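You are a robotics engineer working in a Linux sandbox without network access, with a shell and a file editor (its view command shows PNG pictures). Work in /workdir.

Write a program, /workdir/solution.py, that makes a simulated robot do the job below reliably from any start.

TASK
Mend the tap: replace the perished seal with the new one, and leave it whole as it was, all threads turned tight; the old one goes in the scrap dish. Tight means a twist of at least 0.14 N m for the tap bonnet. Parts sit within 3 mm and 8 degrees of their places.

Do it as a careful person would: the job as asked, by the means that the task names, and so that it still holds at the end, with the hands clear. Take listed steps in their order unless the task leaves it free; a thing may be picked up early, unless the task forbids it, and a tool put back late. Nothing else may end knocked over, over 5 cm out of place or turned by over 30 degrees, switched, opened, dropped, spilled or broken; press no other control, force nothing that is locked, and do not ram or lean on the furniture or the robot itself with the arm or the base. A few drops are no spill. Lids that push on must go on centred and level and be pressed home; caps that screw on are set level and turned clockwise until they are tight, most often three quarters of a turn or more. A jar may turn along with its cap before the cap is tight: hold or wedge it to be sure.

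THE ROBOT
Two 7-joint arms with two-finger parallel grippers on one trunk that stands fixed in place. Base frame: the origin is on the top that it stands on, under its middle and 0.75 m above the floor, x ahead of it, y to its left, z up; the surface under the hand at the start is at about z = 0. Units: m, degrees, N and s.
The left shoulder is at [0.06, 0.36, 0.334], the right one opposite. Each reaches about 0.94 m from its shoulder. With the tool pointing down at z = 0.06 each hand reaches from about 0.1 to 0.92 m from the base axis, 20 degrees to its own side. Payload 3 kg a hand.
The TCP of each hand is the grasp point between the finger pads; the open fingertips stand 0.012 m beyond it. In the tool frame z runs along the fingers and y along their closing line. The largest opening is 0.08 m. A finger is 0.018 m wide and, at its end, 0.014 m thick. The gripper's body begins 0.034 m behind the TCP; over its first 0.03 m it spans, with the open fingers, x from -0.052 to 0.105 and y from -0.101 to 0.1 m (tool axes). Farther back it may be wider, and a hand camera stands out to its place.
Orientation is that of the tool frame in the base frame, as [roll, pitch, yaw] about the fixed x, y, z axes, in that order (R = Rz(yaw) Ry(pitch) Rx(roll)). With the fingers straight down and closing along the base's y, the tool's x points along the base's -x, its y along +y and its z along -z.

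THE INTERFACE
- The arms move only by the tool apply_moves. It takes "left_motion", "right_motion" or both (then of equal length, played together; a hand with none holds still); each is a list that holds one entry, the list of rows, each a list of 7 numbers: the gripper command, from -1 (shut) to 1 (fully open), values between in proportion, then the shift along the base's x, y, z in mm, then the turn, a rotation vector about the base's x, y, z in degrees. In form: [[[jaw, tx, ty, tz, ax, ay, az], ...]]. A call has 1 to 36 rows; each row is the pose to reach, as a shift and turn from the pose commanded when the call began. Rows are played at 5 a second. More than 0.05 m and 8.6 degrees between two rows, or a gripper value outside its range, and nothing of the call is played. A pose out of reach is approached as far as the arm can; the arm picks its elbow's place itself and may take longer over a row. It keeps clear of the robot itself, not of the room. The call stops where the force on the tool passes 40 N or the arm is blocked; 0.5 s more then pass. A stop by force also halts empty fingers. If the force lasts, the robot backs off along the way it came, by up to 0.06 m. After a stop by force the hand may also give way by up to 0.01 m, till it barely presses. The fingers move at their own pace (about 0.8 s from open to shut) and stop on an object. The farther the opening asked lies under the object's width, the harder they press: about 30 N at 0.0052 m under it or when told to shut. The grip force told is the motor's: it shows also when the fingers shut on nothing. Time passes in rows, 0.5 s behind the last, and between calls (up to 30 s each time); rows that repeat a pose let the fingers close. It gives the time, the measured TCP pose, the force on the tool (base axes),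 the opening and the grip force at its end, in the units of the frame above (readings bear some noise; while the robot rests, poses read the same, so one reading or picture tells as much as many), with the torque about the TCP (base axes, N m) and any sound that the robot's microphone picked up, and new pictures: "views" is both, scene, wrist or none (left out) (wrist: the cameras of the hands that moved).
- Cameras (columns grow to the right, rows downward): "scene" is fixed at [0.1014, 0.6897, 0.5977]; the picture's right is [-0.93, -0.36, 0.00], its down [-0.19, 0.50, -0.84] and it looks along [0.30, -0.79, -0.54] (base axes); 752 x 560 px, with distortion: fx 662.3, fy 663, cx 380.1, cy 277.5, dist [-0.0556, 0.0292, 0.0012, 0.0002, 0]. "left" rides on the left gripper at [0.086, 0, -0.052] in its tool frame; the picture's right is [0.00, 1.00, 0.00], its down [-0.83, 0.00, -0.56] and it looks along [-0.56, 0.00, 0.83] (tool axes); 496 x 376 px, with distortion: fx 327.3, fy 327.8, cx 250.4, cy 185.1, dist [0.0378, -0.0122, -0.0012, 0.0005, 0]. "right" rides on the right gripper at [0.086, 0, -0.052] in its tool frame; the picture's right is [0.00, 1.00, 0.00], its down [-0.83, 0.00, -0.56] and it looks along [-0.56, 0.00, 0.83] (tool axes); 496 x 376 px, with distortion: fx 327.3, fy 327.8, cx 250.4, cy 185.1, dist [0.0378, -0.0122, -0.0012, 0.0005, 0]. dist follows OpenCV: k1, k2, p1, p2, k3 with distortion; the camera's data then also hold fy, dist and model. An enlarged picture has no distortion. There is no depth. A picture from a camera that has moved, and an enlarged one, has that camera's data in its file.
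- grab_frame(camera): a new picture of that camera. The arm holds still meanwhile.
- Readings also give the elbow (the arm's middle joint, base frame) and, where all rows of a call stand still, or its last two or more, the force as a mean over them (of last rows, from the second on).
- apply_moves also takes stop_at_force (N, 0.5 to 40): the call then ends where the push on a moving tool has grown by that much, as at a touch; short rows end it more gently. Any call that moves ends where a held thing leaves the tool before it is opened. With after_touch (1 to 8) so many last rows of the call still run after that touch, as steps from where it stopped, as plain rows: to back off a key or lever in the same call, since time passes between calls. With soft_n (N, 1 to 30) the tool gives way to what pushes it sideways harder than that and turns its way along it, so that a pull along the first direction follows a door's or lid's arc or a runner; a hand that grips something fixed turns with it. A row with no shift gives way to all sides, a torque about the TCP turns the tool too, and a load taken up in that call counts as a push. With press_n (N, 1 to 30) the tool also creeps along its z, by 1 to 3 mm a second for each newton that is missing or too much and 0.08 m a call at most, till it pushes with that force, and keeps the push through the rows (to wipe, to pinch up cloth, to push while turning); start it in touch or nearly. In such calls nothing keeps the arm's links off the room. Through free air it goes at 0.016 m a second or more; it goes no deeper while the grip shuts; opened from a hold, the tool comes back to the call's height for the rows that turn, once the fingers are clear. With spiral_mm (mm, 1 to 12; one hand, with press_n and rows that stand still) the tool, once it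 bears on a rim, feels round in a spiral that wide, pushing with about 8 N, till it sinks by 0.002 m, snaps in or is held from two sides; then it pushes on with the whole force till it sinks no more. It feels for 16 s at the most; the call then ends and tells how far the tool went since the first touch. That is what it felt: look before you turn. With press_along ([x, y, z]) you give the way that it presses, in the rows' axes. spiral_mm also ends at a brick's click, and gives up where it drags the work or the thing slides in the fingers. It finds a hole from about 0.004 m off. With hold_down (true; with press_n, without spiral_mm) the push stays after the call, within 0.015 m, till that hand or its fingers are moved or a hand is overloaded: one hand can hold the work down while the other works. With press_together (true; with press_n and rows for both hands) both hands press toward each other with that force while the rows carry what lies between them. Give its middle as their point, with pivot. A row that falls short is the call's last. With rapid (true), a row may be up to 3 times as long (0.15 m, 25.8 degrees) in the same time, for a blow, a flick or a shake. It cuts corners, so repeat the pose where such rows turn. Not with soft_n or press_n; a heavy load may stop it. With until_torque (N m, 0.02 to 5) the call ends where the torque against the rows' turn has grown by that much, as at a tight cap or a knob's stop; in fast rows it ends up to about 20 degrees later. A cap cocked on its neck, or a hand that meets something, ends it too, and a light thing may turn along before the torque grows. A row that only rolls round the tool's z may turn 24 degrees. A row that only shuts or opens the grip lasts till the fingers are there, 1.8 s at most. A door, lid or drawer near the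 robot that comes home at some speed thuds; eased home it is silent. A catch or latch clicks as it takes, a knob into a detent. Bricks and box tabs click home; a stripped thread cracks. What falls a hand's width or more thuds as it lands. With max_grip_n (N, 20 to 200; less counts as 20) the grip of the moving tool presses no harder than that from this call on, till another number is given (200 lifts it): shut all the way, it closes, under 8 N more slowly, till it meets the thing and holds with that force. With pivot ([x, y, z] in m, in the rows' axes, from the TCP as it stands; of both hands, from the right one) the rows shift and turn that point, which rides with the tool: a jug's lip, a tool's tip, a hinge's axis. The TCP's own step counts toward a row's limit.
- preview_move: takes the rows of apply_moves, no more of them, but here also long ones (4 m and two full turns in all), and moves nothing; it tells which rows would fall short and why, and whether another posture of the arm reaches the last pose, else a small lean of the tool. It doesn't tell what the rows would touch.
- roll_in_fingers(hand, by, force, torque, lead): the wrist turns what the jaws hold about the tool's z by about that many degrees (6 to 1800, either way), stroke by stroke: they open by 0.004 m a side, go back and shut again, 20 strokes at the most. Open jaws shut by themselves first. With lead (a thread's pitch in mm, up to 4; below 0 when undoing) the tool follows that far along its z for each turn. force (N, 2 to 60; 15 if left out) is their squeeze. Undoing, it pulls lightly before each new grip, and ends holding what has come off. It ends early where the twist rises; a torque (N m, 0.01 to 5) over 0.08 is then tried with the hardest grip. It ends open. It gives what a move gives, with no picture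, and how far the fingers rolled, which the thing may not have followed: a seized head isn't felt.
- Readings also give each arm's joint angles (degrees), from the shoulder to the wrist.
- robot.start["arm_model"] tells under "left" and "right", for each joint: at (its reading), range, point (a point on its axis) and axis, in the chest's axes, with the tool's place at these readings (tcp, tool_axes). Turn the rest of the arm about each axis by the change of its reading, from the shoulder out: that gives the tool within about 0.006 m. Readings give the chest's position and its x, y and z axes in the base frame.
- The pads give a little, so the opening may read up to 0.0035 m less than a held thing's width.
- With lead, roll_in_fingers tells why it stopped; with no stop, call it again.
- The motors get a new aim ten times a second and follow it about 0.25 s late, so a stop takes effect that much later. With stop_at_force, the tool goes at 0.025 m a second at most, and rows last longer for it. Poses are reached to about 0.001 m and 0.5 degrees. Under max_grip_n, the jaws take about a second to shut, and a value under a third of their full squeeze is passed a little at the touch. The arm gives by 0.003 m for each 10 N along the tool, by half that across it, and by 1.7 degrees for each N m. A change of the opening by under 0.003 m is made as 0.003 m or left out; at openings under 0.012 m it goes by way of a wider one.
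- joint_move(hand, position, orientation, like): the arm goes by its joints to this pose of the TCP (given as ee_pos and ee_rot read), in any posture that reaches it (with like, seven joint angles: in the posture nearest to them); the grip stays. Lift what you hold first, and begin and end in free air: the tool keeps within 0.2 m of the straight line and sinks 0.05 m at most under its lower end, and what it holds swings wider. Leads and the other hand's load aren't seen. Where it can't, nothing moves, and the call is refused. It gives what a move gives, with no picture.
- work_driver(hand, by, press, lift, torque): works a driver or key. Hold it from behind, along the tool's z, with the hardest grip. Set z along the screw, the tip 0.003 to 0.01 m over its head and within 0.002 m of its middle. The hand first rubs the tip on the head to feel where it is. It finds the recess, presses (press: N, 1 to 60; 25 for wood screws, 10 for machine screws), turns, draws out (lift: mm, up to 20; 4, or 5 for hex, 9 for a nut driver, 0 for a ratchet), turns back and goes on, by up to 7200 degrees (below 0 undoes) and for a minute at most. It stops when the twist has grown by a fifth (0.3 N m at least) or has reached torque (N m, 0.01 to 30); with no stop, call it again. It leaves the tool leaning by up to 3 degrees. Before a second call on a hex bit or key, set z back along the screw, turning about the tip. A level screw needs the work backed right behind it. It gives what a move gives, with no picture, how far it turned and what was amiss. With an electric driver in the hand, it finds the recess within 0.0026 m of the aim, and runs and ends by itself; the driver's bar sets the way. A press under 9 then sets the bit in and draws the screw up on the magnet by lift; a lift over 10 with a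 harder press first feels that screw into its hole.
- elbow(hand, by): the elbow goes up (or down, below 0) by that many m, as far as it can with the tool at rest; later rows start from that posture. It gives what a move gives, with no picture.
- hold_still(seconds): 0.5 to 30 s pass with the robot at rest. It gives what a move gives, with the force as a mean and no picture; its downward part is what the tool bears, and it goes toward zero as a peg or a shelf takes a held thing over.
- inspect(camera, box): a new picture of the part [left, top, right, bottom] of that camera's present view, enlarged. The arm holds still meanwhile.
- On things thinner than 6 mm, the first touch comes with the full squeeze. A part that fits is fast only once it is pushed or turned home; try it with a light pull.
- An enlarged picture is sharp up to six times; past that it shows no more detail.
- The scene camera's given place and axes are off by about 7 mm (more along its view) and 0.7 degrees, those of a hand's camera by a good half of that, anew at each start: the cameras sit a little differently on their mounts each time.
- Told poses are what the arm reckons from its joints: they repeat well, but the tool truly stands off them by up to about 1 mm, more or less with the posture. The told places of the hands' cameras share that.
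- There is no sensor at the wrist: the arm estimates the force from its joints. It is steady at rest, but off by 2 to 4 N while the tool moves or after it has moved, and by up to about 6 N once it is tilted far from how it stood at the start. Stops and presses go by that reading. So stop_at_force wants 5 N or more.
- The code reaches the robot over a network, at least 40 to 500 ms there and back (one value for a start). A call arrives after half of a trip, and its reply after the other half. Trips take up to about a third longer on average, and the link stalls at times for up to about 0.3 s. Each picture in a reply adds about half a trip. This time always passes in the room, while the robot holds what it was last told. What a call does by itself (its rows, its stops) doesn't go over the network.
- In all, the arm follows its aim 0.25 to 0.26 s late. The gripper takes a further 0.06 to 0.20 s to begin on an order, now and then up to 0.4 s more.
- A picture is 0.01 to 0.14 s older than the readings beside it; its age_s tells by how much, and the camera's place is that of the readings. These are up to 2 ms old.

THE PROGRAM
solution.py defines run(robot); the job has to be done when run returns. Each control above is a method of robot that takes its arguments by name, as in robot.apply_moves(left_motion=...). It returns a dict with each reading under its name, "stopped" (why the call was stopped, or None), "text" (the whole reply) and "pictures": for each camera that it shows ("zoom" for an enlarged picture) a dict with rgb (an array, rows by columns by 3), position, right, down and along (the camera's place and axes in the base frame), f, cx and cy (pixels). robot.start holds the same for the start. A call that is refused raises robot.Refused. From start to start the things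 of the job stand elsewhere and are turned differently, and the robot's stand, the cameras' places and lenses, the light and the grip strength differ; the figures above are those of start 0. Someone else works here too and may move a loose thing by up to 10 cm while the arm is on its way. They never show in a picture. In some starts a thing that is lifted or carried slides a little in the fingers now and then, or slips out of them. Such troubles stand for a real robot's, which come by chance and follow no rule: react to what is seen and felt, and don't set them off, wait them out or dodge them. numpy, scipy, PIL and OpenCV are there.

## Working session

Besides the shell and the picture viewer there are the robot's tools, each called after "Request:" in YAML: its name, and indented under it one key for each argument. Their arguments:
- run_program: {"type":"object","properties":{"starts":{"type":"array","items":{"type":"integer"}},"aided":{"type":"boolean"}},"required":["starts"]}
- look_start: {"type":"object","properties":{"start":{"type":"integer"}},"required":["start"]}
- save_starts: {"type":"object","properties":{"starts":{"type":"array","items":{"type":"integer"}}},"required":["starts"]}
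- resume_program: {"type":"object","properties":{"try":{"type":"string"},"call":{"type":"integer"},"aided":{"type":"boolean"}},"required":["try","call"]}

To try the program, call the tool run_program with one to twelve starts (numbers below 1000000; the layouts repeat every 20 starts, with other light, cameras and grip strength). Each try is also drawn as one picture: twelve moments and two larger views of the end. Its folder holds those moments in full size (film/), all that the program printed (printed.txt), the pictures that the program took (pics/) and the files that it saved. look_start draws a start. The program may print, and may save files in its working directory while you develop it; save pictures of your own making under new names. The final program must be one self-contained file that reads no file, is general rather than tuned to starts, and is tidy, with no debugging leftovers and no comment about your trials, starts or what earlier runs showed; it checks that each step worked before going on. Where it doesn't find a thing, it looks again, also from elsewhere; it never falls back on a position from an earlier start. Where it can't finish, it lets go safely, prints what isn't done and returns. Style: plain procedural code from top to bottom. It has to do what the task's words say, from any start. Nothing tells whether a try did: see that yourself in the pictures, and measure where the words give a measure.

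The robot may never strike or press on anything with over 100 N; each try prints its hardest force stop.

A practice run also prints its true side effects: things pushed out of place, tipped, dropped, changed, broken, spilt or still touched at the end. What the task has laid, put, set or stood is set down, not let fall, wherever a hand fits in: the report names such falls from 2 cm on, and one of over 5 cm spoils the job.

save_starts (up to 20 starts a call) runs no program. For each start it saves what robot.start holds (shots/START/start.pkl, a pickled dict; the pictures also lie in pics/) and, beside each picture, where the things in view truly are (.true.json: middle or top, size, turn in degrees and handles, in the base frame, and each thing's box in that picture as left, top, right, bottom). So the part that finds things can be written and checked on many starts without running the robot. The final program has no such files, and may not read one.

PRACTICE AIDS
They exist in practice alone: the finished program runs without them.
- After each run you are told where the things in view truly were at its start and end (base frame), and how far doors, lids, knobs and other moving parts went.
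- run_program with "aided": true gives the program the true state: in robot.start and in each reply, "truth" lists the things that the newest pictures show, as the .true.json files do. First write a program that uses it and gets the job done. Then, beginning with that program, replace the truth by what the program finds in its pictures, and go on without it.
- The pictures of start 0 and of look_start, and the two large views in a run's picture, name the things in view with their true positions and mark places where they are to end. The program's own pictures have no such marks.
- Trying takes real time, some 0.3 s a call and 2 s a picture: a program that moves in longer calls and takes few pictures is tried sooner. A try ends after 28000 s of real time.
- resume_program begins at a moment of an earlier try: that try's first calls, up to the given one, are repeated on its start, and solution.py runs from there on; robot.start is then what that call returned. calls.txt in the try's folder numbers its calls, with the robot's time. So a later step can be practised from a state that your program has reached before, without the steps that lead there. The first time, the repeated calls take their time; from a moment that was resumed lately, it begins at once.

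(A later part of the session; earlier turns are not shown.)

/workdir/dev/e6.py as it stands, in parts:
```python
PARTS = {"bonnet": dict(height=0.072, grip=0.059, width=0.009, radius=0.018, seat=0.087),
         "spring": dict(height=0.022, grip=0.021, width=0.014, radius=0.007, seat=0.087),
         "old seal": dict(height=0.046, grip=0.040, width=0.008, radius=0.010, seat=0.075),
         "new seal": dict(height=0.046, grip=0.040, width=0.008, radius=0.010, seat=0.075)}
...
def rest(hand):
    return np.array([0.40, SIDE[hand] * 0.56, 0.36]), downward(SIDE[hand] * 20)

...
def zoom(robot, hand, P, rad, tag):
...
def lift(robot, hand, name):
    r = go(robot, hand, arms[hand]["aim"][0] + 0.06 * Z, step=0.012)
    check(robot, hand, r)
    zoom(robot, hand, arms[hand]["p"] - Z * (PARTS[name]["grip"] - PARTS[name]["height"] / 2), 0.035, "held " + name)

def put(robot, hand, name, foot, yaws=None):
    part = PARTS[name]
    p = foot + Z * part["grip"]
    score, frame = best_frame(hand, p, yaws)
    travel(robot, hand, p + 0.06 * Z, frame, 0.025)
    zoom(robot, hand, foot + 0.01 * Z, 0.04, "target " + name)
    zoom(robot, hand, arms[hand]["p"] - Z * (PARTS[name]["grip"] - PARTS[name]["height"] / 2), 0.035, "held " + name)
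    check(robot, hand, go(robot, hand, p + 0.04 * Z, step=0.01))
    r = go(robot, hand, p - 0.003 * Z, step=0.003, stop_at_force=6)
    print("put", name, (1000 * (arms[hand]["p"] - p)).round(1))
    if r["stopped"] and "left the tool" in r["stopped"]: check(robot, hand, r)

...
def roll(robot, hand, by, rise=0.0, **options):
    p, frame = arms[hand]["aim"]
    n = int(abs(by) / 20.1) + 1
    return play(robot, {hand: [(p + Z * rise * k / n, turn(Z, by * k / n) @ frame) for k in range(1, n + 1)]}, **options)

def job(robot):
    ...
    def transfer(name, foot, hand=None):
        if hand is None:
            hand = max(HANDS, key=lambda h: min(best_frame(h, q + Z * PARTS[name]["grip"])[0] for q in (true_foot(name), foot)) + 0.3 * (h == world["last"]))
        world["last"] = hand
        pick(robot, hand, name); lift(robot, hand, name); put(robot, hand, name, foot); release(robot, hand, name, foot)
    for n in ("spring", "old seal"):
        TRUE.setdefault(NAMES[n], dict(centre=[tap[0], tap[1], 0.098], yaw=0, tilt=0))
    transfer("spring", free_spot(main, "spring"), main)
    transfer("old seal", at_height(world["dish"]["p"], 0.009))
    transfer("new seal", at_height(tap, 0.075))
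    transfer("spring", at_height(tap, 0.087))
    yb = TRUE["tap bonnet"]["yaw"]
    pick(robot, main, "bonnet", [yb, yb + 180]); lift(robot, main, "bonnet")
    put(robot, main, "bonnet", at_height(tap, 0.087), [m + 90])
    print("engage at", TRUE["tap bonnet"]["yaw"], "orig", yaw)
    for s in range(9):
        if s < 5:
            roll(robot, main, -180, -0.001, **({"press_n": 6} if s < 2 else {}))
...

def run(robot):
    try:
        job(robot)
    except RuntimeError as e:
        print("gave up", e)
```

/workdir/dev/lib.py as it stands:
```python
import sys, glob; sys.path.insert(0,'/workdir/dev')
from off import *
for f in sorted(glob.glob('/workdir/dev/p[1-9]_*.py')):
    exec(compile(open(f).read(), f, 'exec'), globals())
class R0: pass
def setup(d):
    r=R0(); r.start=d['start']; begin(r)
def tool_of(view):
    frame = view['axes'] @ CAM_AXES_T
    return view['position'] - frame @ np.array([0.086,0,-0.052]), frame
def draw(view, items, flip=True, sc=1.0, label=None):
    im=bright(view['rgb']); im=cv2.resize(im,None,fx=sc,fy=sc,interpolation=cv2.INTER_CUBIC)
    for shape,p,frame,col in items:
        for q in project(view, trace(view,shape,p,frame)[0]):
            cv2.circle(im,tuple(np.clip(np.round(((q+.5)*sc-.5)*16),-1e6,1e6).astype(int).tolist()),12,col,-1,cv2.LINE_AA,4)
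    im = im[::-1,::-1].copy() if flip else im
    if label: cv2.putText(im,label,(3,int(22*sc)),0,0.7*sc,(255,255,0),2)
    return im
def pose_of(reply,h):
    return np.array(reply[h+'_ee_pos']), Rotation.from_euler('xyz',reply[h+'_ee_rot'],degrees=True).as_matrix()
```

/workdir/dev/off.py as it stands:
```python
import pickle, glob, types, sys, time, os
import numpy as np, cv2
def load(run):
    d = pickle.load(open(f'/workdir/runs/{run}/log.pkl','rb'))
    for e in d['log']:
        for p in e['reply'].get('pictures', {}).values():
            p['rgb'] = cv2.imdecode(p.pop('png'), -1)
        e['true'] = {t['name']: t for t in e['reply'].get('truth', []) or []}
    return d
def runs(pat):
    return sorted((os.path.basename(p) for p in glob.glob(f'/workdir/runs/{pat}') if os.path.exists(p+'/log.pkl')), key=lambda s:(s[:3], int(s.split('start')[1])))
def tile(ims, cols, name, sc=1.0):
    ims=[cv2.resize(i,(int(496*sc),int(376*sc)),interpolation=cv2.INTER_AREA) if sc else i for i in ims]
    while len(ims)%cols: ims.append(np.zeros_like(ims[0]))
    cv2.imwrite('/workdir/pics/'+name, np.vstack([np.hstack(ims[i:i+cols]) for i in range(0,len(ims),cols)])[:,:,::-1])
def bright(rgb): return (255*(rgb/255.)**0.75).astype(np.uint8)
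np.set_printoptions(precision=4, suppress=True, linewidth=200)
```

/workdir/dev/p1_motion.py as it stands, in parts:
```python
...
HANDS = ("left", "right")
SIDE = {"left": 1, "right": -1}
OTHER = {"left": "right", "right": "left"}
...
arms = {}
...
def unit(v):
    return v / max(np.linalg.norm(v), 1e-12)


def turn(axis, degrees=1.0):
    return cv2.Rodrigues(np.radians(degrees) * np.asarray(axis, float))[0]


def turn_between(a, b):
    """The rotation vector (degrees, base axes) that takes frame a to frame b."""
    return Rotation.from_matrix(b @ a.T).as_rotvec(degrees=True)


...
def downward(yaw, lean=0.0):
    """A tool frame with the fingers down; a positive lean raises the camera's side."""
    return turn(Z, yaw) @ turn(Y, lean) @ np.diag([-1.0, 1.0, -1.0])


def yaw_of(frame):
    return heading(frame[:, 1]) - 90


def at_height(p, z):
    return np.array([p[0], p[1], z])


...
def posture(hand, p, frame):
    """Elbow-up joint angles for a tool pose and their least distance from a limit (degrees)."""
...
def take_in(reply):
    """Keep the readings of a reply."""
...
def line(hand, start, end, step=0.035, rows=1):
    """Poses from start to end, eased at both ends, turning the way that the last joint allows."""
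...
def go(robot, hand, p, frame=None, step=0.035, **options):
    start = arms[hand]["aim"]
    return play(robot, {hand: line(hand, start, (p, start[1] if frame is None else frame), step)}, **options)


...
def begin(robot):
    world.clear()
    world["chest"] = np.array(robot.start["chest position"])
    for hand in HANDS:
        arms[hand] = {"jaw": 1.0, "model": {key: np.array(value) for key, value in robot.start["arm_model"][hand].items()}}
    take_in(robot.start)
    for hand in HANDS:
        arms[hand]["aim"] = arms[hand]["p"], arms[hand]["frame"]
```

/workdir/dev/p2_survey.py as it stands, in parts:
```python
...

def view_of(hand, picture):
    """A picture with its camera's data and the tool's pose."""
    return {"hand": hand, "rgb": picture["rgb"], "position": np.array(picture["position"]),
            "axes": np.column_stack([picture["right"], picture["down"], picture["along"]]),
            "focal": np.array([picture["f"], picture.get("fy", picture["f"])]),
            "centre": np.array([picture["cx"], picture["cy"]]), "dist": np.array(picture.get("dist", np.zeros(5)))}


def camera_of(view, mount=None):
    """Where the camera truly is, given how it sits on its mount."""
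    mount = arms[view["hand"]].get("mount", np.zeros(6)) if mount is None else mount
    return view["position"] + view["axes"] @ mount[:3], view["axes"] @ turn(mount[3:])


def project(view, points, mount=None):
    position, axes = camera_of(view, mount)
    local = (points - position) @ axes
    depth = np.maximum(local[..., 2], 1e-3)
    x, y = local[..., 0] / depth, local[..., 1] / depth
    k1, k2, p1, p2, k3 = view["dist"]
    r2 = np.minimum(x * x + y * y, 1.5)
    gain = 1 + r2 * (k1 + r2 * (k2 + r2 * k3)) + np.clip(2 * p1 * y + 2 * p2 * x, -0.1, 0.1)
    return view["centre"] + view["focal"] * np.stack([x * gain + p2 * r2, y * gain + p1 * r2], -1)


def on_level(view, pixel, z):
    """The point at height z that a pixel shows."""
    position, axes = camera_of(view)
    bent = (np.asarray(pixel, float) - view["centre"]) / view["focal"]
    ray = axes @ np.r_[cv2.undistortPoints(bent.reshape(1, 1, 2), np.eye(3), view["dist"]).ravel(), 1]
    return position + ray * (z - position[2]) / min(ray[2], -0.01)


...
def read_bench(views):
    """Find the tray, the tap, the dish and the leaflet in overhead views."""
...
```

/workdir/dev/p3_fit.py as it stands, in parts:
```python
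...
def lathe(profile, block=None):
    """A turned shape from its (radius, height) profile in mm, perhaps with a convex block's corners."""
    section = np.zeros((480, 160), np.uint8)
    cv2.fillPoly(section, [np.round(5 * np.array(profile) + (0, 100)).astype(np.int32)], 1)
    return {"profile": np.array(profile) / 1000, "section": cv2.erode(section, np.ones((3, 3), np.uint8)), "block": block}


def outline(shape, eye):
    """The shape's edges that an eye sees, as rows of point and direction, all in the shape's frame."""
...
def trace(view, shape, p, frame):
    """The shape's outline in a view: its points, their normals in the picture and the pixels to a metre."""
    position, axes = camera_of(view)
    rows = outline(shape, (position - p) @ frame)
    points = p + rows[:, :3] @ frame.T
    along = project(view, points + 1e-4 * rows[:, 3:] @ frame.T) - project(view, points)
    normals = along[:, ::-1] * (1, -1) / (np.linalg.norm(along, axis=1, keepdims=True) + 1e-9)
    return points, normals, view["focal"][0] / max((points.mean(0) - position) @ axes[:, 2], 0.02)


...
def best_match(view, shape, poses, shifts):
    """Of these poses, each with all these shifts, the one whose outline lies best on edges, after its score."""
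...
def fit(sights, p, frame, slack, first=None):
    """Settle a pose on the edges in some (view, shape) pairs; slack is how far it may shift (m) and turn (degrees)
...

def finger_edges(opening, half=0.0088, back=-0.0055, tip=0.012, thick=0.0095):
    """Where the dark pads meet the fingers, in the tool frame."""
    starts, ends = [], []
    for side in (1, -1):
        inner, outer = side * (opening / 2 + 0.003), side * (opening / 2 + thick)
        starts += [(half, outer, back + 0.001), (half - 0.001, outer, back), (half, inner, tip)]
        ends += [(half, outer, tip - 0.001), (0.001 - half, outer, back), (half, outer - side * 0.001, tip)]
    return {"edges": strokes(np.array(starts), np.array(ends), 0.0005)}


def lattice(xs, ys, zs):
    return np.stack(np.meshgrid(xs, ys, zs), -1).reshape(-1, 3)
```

View /workdir/pics/m.png

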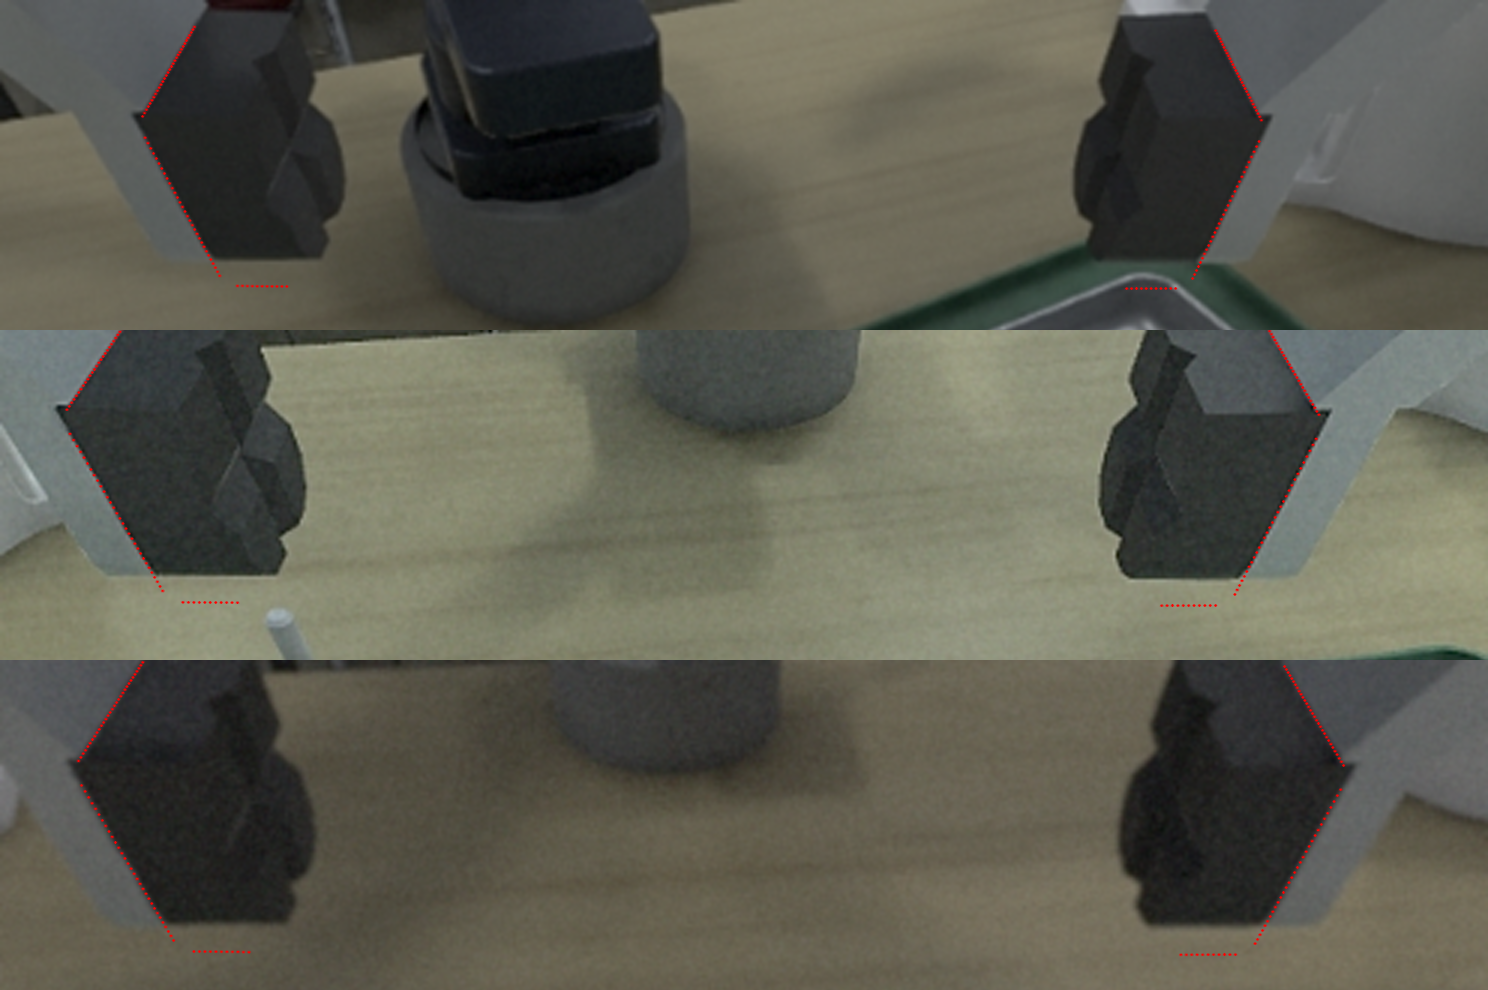

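```bash
cd /workdir/dev && cat > t4.py <<'EOF'
from lib import *
for r in ['006_start2','006_start10']:
    d=load(r); setup(d)
    for h in HANDS:
        for e in [dict(reply=d['start'])]+d['log']:
            if h in e['reply'].get('pictures',{}) and h+'_ee_pos' in e['reply']:
                v=view_of(h,e['reply']['pictures'][h]); p,f=pose_of(e['reply'],h)
                print(r,h,p,round(yaw_of(f)),(1000*(v['position']-p-f@[.086,0,-.052])).round(1))
d=load('008_start3')
for e in d['log']:
    if 'tag' in e and e['tag'].startswith('held'):
        h=e['kw']['camera']; v=view_of(h,e['reply']['pictures']['zoom']); p,f=e['arms'][h]['p'],e['arms'][h]['frame']
        t=e['true'][{'bonnet':'tap bonnet','spring':'tap spring','old seal':'perished seal','new seal':'new seal'}[e['tag'][5:]]]
        print(h,e['tag'],p,round(yaw_of(f)),(1000*(v['position']-p-f@[.086,0,-.052])).round(1), (1000*(t['centre']-p))[:2].round(1))
EOF
python3 t4.py
```

```text
006_start2 left [0.5404 0.1465 0.2976] 0 [ 0.1 -0.   0.3]
006_start2 left [0.3601 0.1699 0.4201] 0 [ 0.  -0.   0.6]
006_start2 left [ 0.2429 -0.0161  0.2598] -19 [0.  0.3 0.3]
006_start2 left [ 0.2432 -0.0164  0.19  ] -109 [0.9 0.3 0.2]
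006_start2 left [ 0.2432 -0.016   0.1898] -199 [ 0.9 -0.1  0.2]
006_start2 right [ 0.5563 -0.3078  0.2735] 0 [-0.3 -1.2  1.7]
006_start2 right [ 0.3592 -0.1698  0.4202] 0 [ 0.  -1.7  2.1]
006_start2 right [ 0.2431 -0.016   0.2597] 17 [-0.2 -1.9  1.7]
006_start2 right [ 0.2431 -0.0162  0.1901] -253 [ 0.2 -1.9  1.6]
006_start2 right [ 0.2428 -0.0157  0.1899] -163 [ 0.6 -1.4  1.8]
006_start10 left [0.5403 0.144  0.2762] 0 [-0.8 -0.8  0.2]
006_start10 left [0.3594 0.1692 0.4204] 0 [-0.5 -0.3  0.5]
006_start10 left [ 0.3657 -0.0097  0.26  ] -5 [-0.5 -0.5  0.5]
006_start10 left [ 0.3663 -0.0092  0.1901] -95 [-0.5 -0.2  0.4]
006_start10 left [ 0.3662 -0.0093  0.1905] -186 [-0.1 -0.8  0.3]
006_start10 right [ 0.6063 -0.3256  0.2975] 0 [-1.6  0.7  1.6]
006_start10 right [ 0.3598 -0.1702  0.4201] 0 [-1.5  0.6  2. ]
006_start10 right [ 0.3659 -0.0094  0.2605] 4 [-1.6  0.6  1.8]
006_start10 right [ 0.3655 -0.0092  0.19  ] -266 [-1.   0.4  1.8]
006_start10 right [ 0.3658 -0.0094  0.1895] -176 [-0.8  0.7  1.8]
right held bonnet [0.2261 0.0037 0.2106] -259 [-0.2 -1.2  1. ] [-0.1 -0.7]
right held bonnet [0.2759 0.1758 0.1237] 84 [-0.2 -1.1  1.3] [ 0.1 -0.8]
right held spring [0.2262 0.0042 0.1677] 6 [-0.7 -0.8  1.1] [ 0.8 -0.2]
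right held spring [ 0.3401 -0.0965  0.0859] -1 [-0.7 -1.1  1.4] [-0.1 -0.5]
```

```bash
cd /workdir/dev && cat > t4.py <<'EOF'
from lib import *
N={'bonnet':'tap bonnet','spring':'tap spring','old seal':'perished seal','new seal':'new seal'}
A=[]
for r in runs('008*'):
    d=load(r); B={}
    for e in d['log']:
        if 'tag' in e and e['tag'].startswith('held'):
            h=e['kw']['camera']; v=view_of(h,e['reply']['pictures']['zoom']); p,f=e['arms'][h]['p'],e['arms'][h]['frame']
            t=e['true'].get(N[e['tag'][5:]])
            if t:
                dd=1000*(v['position']-p-f@[.086,0,-.052])
                A.append([dd@f[:,1], 1000*(t['centre']-p)@f[:,1]]); B.setdefault(h,[]).append(dd)
    print(r,{h:(np.mean(b,0).round(1),np.std(b,0).round(1)) for h,b in B.items()})
A=np.array(A); print(np.polyfit(A[:,0],A[:,1],1), A.std(0), (A[:,1]-A[:,0]).std())
EOF
python3 t4.py
```

```text
008_start0 {'left': (array([-0.2, -0.2,  0.2]), array([0.2, 0.2, 0.2])), 'right': (array([-1.3, -0.2,  1.6]), array([0.1, 0. , 0.1]))}
008_start1 {'right': (array([0.8, 0.7, 1.7]), array([0.3, 0.2, 0.2])), 'left': (array([-0.6,  0.6,  0.2]), array([0.3, 0.3, 0.2]))}
008_start2 {'left': (array([0.5, 0.3, 0.2]), array([0.3, 0.3, 0.2])), 'right': (array([ 0.1, -1.4,  1.6]), array([0.3, 0.1, 0.1]))}
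008_start3 {'right': (array([-0.5, -1.1,  1.2]), array([0.3, 0.1, 0.1]))}
008_start4 {'left': (array([-0.4, -0.2,  0.2]), array([0.4, 0.2, 0.1]))}
008_start6 {'right': (array([ 0.3, -1.4,  1.6]), array([0.2, 0.1, 0.3]))}
008_start7 {'left': (array([-0.2,  0.6,  0.2]), array([0.3, 0.3, 0.2])), 'right': (array([ 1.2, -0.3,  1.3]), array([0.3, 0.1, 0.1]))}
008_start8 {'left': (array([-0.6,  0.5,  0.3]), array([0.2, 0.2, 0.2])), 'right': (array([0.4, 0.9, 1.7]), array([0.4, 0.4, 0.3]))}
008_start9 {'left': (array([-0.6,  0.3,  0.4]), array([0.1, 0.1, 0.2]))}
008_start13 {'right': (array([-0.9, -1.2,  1.7]), array([0.4, 0.2, 0.2]))}
008_start16 {'right': (array([-1.3,  0.1,  1.9]), array([0.3, 0.4, 0.4]))}
008_start18 {'left': (array([-0.6,  0.5,  0.2]), array([0.2, 0.2, 0.2]))}
[1.0683 2.0252] [ 0.6157 21.2947] 21.284597448363986
```

```bash
cd /workdir/dev && sed -i 's/^A=np.array(A);/A=np.array(A); A=A[np.abs(A[:,1])<3];/; s/    print(r,{h/    #print(r,{h/' t4.py && python3 t4.py
cat > t3.py <<'EOF'
from lib import *
# finger geometry: tip length and thickness (from small vs wide openings)
def own(v,p,f):
    v['position']=p+f@[.086,0,-.052]; v['axes']=f@np.array([[0,-.8269,-.5623],[1,0,0],[0,-.5623,.8269]]); return v
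g=np.arange(-8,8.1,1)/1000
for tip,thick in ((.0075,.0095),(.008,.0095),(.0085,.009)):
  D=[]
  for r in runs('008*')[:8]:
    d=load(r); setup(d)
    for h in HANDS:
        e=d['log'][1]; p,f=pose_of(e['reply'],h); v=own(view_of(h,e['reply']['pictures'][h]),p,f)
        sh=finger_edges(e['reply'][h+'_opening'],tip=tip,thick=thick)
        s,q,_=best_match(v,sh,[(p,f)],lattice(g,g,g)); q,f2,sup=fit([(v,sh)],p,f,[.004]*3+[.3]*3,q)
        c0=np.r_[1000*(q-p)@f, turn_between(f,f2)@f]
        zs=[e for e in d['log'] if e.get('tag','')=='held spring' and e['kw']['camera']==h][:1]
        for e in zs:
            p,f=e['arms'][h]['p'],e['arms'][h]['frame']; v=own(view_of(h,e['reply']['pictures']['zoom']),p,f)
            sh=finger_edges(e['arms'][h]['opening'],tip=tip,thick=thick)
            q,f2,sup2=fit([(v,sh)],p,f,[.004]*3+[.3]*3,p+f@c0[:3]/1000)
            c1=np.r_[1000*(q-p)@f, turn_between(f,f2)@f]
            D.append(np.r_[c1-c0,sup,sup2])
  print(tip,thick,np.median(D,0).round(2),np.std(D,0).round(2))
cv2.imwrite('../pics/m.png',draw(v,[(sh,q,f2,(255,0,0))],sc=2.5)[:500,:,::-1])
EOF
python3 t3.py
```

```text
[-0.008  -0.0369] [0.618  0.4514] 0.7692740380564806
0.0075 0.0095 [-1.18  0.03  2.23  0.01 -0.   -0.01  0.75  0.65] [0.51 0.17 0.72 0.2  0.04 0.12 0.07 0.2 ]
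0.008 0.0095 [-1.21  0.    1.8  -0.08  0.02  0.09  0.75  0.58] [0.68 0.55 0.56 0.2  0.02 0.11 0.11 0.09]
0.0085 0.009 [-2.11  0.13  1.8  -0.06  0.01  0.03  0.88  0.54] [1.41 0.56 0.85 0.16 0.02 0.08 0.14 0.07]
```

View /workdir/pics/m.png

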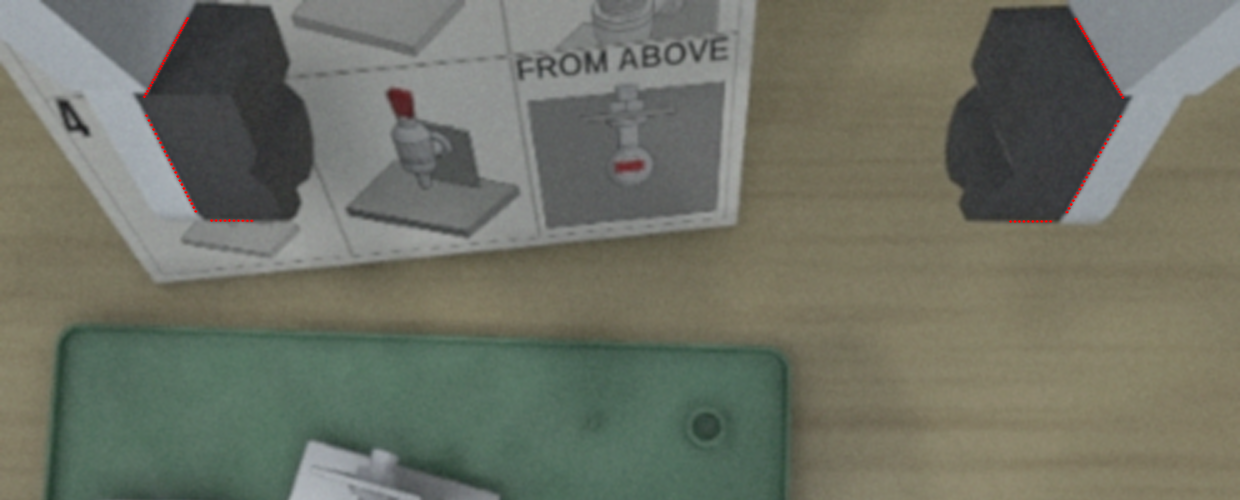

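```bash
cd /workdir/dev && python3 - <<'EOF'
import re
s=open('p2_survey.py').read()
a=s.index('def view_of'); b=s.index('def project')
s=s[:a]+'''def view_of(hand, picture):
    """A picture with its lens and with the camera's pose, as the tool and the mount give it."""
    arm = arms[hand]
    return {"hand": hand, "rgb": picture["rgb"], "position": arm["p"] + arm["frame"] @ arm["mount"][0],
            "axes": arm["frame"] @ arm["mount"][1], "focal": np.array([picture["f"], picture.get("fy", picture["f"])]),
            "centre": np.array([picture["cx"], picture["cy"]]), "dist": np.array(picture.get("dist", np.zeros(5)))}


'''+s[b:]
s=s.replace('''def project(view, points, mount=None):
    position, axes = camera_of(view, mount)
    local = (points - position) @ axes
''','''def project(view, points):
    local = (points - view["position"]) @ view["axes"]
''').replace('''    position, axes = camera_of(view)
    bent''','''    bent''').replace('''    ray = axes @ np.r_''','''    ray = view["axes"] @ np.r_''').replace('''    return position + ray * (z - position[2])''','''    return view["position"] + ray * (z - view["position"][2])''')
open('p2_survey.py','w').write(s)
s=open('p3_fit.py').read()
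s=s.replace('''    position, axes = camera_of(view)
    rows = outline(shape, (position - p) @ frame)''','''    rows = outline(shape, (view["position"] - p) @ frame)''').replace('(points.mean(0) - position) @ axes[:, 2]','(points.mean(0) - view["position"]) @ view["axes"][:, 2]')
s=s.replace('tip=0.012, thick=0.0095','tip=0.0085, thick=0.0098')
open('p3_fit.py','w').write(s)
s=open('p1_motion.py').read()
s=s.replace('''        arms[hand]["aim"] = arms[hand]["p"], arms[hand]["frame"]
''','''        arm, picture = arms[hand], robot.start["pictures"][hand]
        arm["aim"] = arm["p"], arm["frame"]
        arm["mount"] = (np.array([0.086, 0, -0.052]),
                        arm["frame"].T @ np.column_stack([picture["right"], picture["down"], picture["along"]]))
''')
open('p1_motion.py','w').write(s)
EOF
cat > t4.py <<'EOF'
from lib import *
A=[]
for i in range(20):
    st=pickle.load(open(f'../shots/{i}/start.pkl','rb'))
    row=[]
    for h in HANDS:
        p,f=pose_of(st,h); pic=st['pictures'][h]
        m=f.T@np.column_stack([pic['right'],pic['down'],pic['along']])
        row+=list(turn_between(turn(Y,-34)@turn(Z,90),m))+[pic['f']]
    A.append(row)
print(np.mean(A,0),np.std(A,0),np.min(A,0),np.max(A,0))
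EOF
python3 t4.py
```

```text
[  0.0049  -0.2065  -0.0221 327.3      0.0165  -0.2149  -0.0081 327.3   ] [0.0639 0.0632 0.072  0.     0.0731 0.0715 0.0673 0.    ] [ -0.0936  -0.2955  -0.1339 327.3     -0.1386  -0.3238  -0.1001 327.3   ] [  0.1498  -0.019    0.1371 327.3      0.232   -0.0429   0.144  327.3   ]
```

```bash
cd /workdir/dev && python3 - <<'EOF'
s=open('p1_motion.py').read()
a=s.index('        arm, picture = arms[hand]')
s=s[:a]+'''        arms[hand]["aim"] = arms[hand]["p"], arms[hand]["frame"]
        arms[hand]["mount"] = np.array([0.086, 0, -0.052]), turn(Y, -34.2) @ turn(Z, 90)
'''
open('p1_motion.py','w').write(s)
EOF
cat >> p3_fit.py <<'EOF'


def calibrate(hand, picture):
    """Correct the camera's mount so that it shows the fingers where they are."""
    arm, view, fingers = arms[hand], view_of(hand, picture), finger_edges(arms[hand]["opening"])
    steps = np.linspace(-0.009, 0.009, 19)
    _, first, _ = best_match(view, fingers, [(arm["p"], arm["frame"])], lattice(steps, steps, steps))
    p, frame, found = fit([(view, fingers)], arm["p"], arm["frame"], [0.005] * 3 + [0.4] * 3, first)
    if found > 0.65:
        arm["mount"] = (view["position"] - p) @ frame, frame.T @ view["axes"]
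    return found > 0.65


def rounded(corners, radius):
    ball = lattice(*[np.linspace(-1, 1, 4)] * 3)
    return (corners[:, None] + radius * ball / np.linalg.norm(ball, axis=1, keepdims=True)).reshape(-1, 3)


SEAL = lathe([(0, 0), (10, 0), (10, 12), (4, 12), (4, 44), (2.5, 46), (0, 46)])
SPRING = lathe([(0, 0.6), (7, 0.6), (7, 21.4), (5.6, 21.4), (0, 21.4)])
BONNET = lathe([(0, 0), (17.5, 0), (18, 27), (8.5, 37), (8.5, 44), (0, 44)],
               rounded(lattice([-0.009, 0.009], [-0.0025, 0.0025], [0.047, 0.07]), 0.002))
NECK = lathe([(0, 74), (18, 74), (18, 81), (13.5, 81), (13.5, 93), (10.75, 93), (10.75, 75), (0, 75)] - np.array([0, 75]))
EOF
cat >> lib.py <<'EOF'
NM={'bonnet':'tap bonnet','spring':'tap spring','old seal':'perished seal','new seal':'new seal'}
HT={'bonnet':.072,'spring':.022,'old seal':.046,'new seal':.046}
def zooms(pat, cache={}):
    """All tagged zooms with calibrated views."""
    out=[]
    for r in runs(pat):
        d=load(r); setup(d); e=d['log'][1]; take_in(e['reply'])
        for h in HANDS:
            if not calibrate(h,e['reply']['pictures'][h]): print('cal fail',r,h)
        read_bench([view_of(h,e['reply']['pictures'][h]) for h in HANDS])
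        T={t['name']:t for t in d['start']['truth']}; tap=np.array(T['tap bonnet']['centre']) if 'tap bonnet' in T else None
        for e in d['log']:
            if 'left_ee_pos' in e['reply']: take_in(e['reply'])
            T.update(e['true'])
            if tap is None and 'tap bonnet' in T: tap=np.array(T['tap bonnet']['centre'])
            if 'zoom' in e['reply'].get('pictures',{}):
                h=e['kw']['camera']
                if h=='scene': continue
                out.append(dict(run=r,n=e['n'],tag=e.get('tag',''),view=view_of(h,e['reply']['pictures']['zoom']),T=dict(T),hand=h,p=arms[h]['p'],frame=arms[h]['frame'],opening=arms[h]['opening'],cast=arms[h]['cast'],tap=tap))
    return out
def tfoot(z,name): return np.array(z['T'][NM[name]]['centre'])-Z*HT[name]/2
EOF
cat > t5.py <<'EOF'
from lib import *
Zs=zooms('008_start13')+zooms('008_start0')
g=np.arange(-5,5.1,.5)/1000
ims=[]
for run,tag,k,sh,name in (('008_start13','pick bonnet',0,BONNET,'bonnet'),('008_start0','done bonnet',0,BONNET,'bonnet'),('008_start0','pick new seal',0,SEAL,'new seal'),('008_start0','done spring',0,SPRING,'spring'),('008_start0','target new seal',0,NECK,None),('008_start13','pick old seal',0,NECK,None)):
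    z=[z for z in Zs if z['run']==run and z['tag']==tag][k]; v=z['view']
    p=tfoot(z,name) if name else at_height(z['tap'],.075)
    f=turn(Z,z['T']['tap bonnet']['yaw'])
    s,q,_=best_match(v,sh,[(p,f)],lattice(g,g,[0]))
    q,f2,sup=fit([(v,sh)],p,f,[.01,.01,.0005,.01,.01,5],q)
    print(tag,round(s,2),round(sup,2),(1000*(q-p)).round(1),turn_between(f,f2).round(1))
    ims.append(draw(v,[(sh,q,f2,(255,255,0))],sc=2)[:,196:796])
tile(ims,3,'m.png',0)
EOF
python3 t5.py
```

```text
pick bonnet 0.48 0.39 [ 0.5 -1.9 -0.6] [ 0.  -0.   0.6]
done bonnet 0.54 0.47 [-0.3  2.  -0.2] [-0.  0.  0.]
pick new seal 0.64 0.64 [0.6 0.4 0.3] [ 0.  0. -0.]
done spring 0.64 0.47 [ 2.1 -0.8 -0.2] [-0. -0.  0.]
target new seal 0.53 0.52 [ 0.5  0.  -0.7] [-0.  -0.   0.1]
pick old seal 0.47 0.49 [ 0.3 -0.6 -0.4] [-0. -0.  0.]
```

View /workdir/pics/m.png

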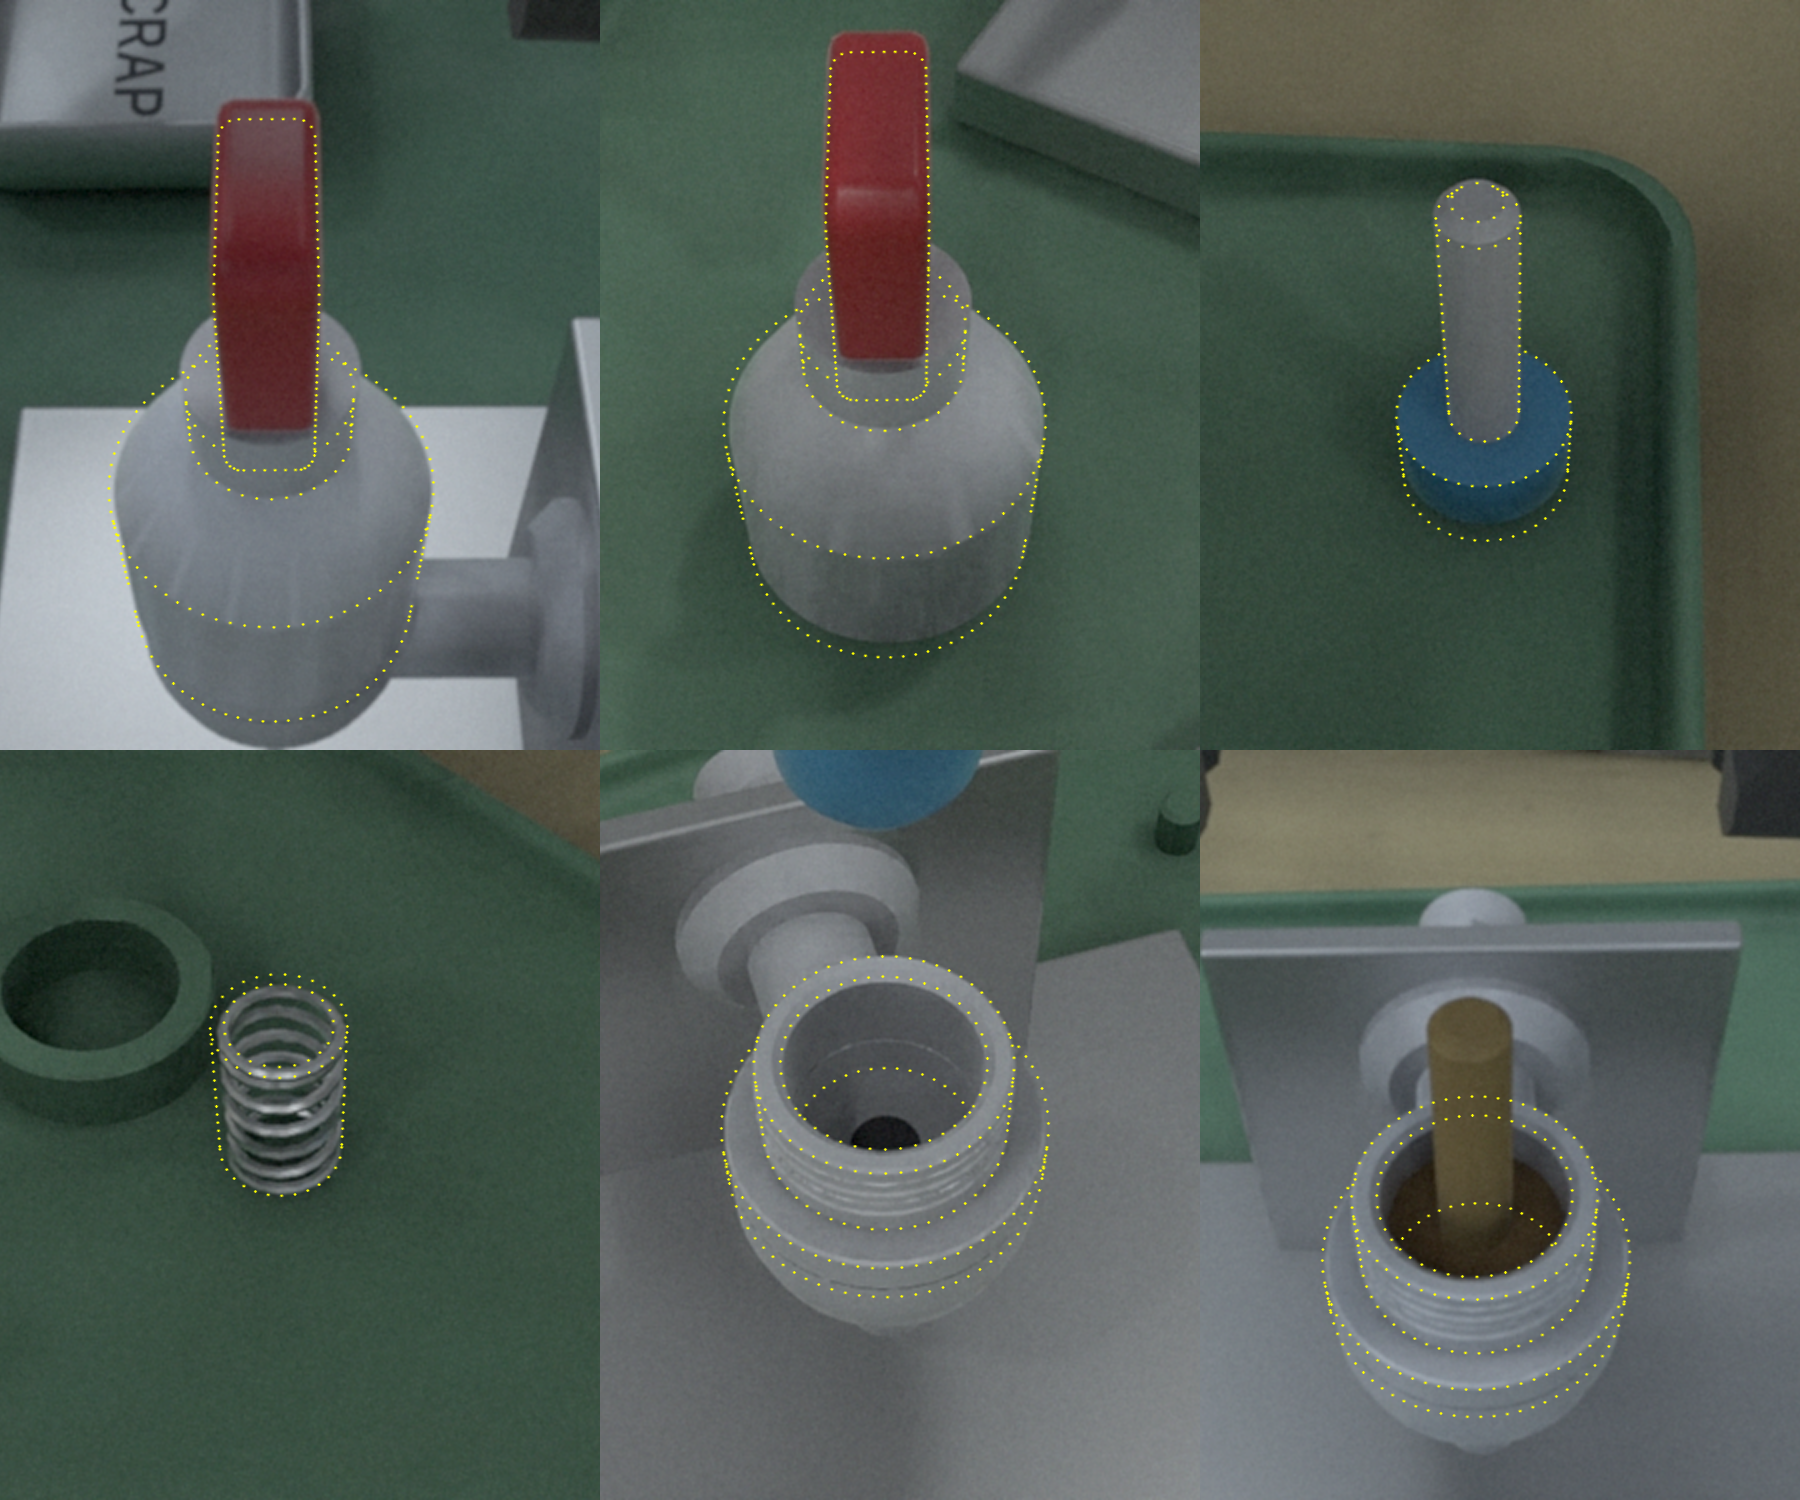

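```bash
cd /workdir && python3 - <<'EOF'
s=open('dev/e6.py').read()
s=s.replace('''def put(robot''','''def aim_at(robot, hand, P, dist, lean, tag, yaws, rad):
    best = None
    for yaw in yaws:
        f = downward(yaw, lean); ax = f @ arms[hand]["mount"][1]
        p = P - dist * ax[:, 2] - f @ arms[hand]["mount"][0]
        m = posture(hand, p, f)[1]
        if best is None or m > best[0]: best = (m, p, f)
    a = arms[hand]["aim"]
    go(robot, hand, at_height(best[1], max(0.36, best[1][2])), best[2]); go(robot, hand, best[1]); take_in(robot.hold_still(seconds=0.5))
    zoom(robot, hand, P, rad, tag)

def side_look(robot, hand, name):
    o = OTHER[hand]
    P = np.array([0.42, SIDE[hand] * 0.12, 0.33])
    go(robot, hand, at_height(arms[hand]["p"], 0.33)); go(robot, hand, P, downward(0))
    C = P - Z * (PARTS[name]["grip"] - PARTS[name]["height"] / 2)
    aim_at(robot, o, C, 0.3, -55.8, "side " + name, [SIDE[hand] * 90], PARTS[name]["height"] * 0.62)
    roll(robot, hand, 90); take_in(robot.hold_still(seconds=0.5))
    zoom(robot, o, C, PARTS[name]["height"] * 0.62, "side " + name)
    go(robot, o, *rest(o))

def put(robot''',1)
s=s.replace('''0.035, "held " + name)

def aim_at''','''0.035, "held " + name)
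    if name != "old seal": side_look(robot, hand, name)

def aim_at''')
a=s.index('    transfer("new seal"'); b=s.index('def run(')
s=s[:a]+'''    for h in HANDS: go(robot, h, at_height(arms[h]["p"], 0.33)); go(robot, h, *rest(h))
    aim_at(robot, "right", at_height(tap, 0.08), 0.22, -48, "side neck", [83], 0.045)
    go(robot, "right", at_height(arms["right"]["p"], 0.33)); go(robot, "right", *rest("right"))
    transfer("new seal", at_height(tap, 0.075))

'''+s[b:]
open('dev/e8.py','w').write(s)
EOF
cat dev/p1_motion.py dev/p2_survey.py dev/e8.py dev/dbg.py > solution.py
```

```text
(no output)
```

Request:
run_program:
  starts: [0]
  aided: true

```text
start 0: the program ran to its end; ended at 270 s after 129 calls; force stops 0; side effects: none; picture: runs/010_start0/film.png
truly, at the start (base frame, m): tap stand middle [0.346, -0.018, 0.049], turned -97.0 degrees; new seal middle [0.262, -0.203, 0.028], turned -134.0 degrees; tap bonnet middle [0.339, -0.017, 0.117], turned -97.0 degrees; tap scrap top [0.306, 0.179, 0.009], turned -89.0 degrees; tap leaflet middle [0.598, -0.063, 0.133], turned -91.0 degrees; tap kit tray middle [0.354, 0.01, 0.007], turned -89.0 degrees; scrap dish middle [0.306, 0.179, 0.016], turned -89.0 degrees
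truly, at the end (base frame, m): tap stand middle [0.346, -0.018, 0.049], turned -97.0 degrees; new seal middle [0.338, -0.017, 0.098], turned -72.0 degrees; tap spring middle [0.388, -0.192, 0.016], turned -132.0 degrees; tap bonnet middle [0.388, 0.112, 0.041], turned -67.0 degrees; perished seal middle [0.306, 0.178, 0.032], turned -113.0 degrees; tap scrap top [0.306, 0.179, 0.009], turned -89.0 degrees; tap kit tray middle [0.354, 0.01, 0.007], turned -89.0 degrees; scrap dish middle [0.306, 0.179, 0.016], turned -89.0 degrees; tap leaflet middle [0.598, -0.063, 0.133], turned -91.0 degrees
put bonnet [-0.2  0.3  0.2]
put spring [ 0.3  0.2 -0. ]
put old seal [-0.6  0.2  0.3]
put new seal [ 0.6  0.3 -0.6]
real s 380 cpu 5
```

```bash
cd /workdir/dev && cat > t6.py <<'EOF'
from lib import *
Zs=[z for z in zooms('010_start0') if z['tag'].startswith('side')]
ims=[]
for i,z in enumerate(Zs):
    name=z['tag'][5:]; v=z['view']
    if i in (2,5): continue
    p=tfoot(z,name) if name!='neck' else at_height(z['tap'],0)
    lo,hi,R={'bonnet':(-3,75,20),'spring':(-3,25,8),'new seal':(-3,49,12),'neck':(25,100,22)}[name]
    k=900/(hi-lo); u=unit(np.cross(Z,v['position']-p))
    rr,ss=np.meshgrid(np.arange(int(2*R*k))/k-R, hi-np.arange(900)/k)
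    px=project(v,p+(rr[...,None]*u+ss[...,None]*Z)/1000).astype(np.float32)
    im=bright(cv2.remap(v['rgb'],px,None,cv2.INTER_CUBIC)); o=im.copy()
    st=5 if name!='spring' else 2
    for s in range(0,100,st):
        if lo<s<hi: y=int(round((hi-s)*k)); cv2.line(o,(0,y),(2000,y),(255,255,0),1); cv2.putText(im,str(s),(0,y),0,.45,(255,255,0),1); cv2.putText(o,str(s),(0,y),0,.45,(255,255,0),1)
    for r in range(-20,21,st): x=int(round((r+R)*k)); cv2.line(o,(x,0),(x,900),(255,255*(r!=0),0),1)
    ims.append(cv2.addWeighted(im,.7,o,.3,0)); print(name,p,v['position']-p)
cv2.imwrite('../pics/m.png',np.hstack(ims)[:,:,::-1])
EOF
python3 t6.py
```

```text
bonnet [0.419 0.119 0.27 ] [ 0.002  -0.3079  0.0331]
bonnet [0.42  0.119 0.27 ] [ 0.001  -0.3078  0.0331]
spring [0.42  0.12  0.309] [ 0.0003 -0.309   0.0064]
neck [ 0.339 -0.017  0.   ] [-0.0266 -0.2264  0.1062]
new seal [0.42  0.119 0.291] [ 0.0017 -0.308   0.0172]
```

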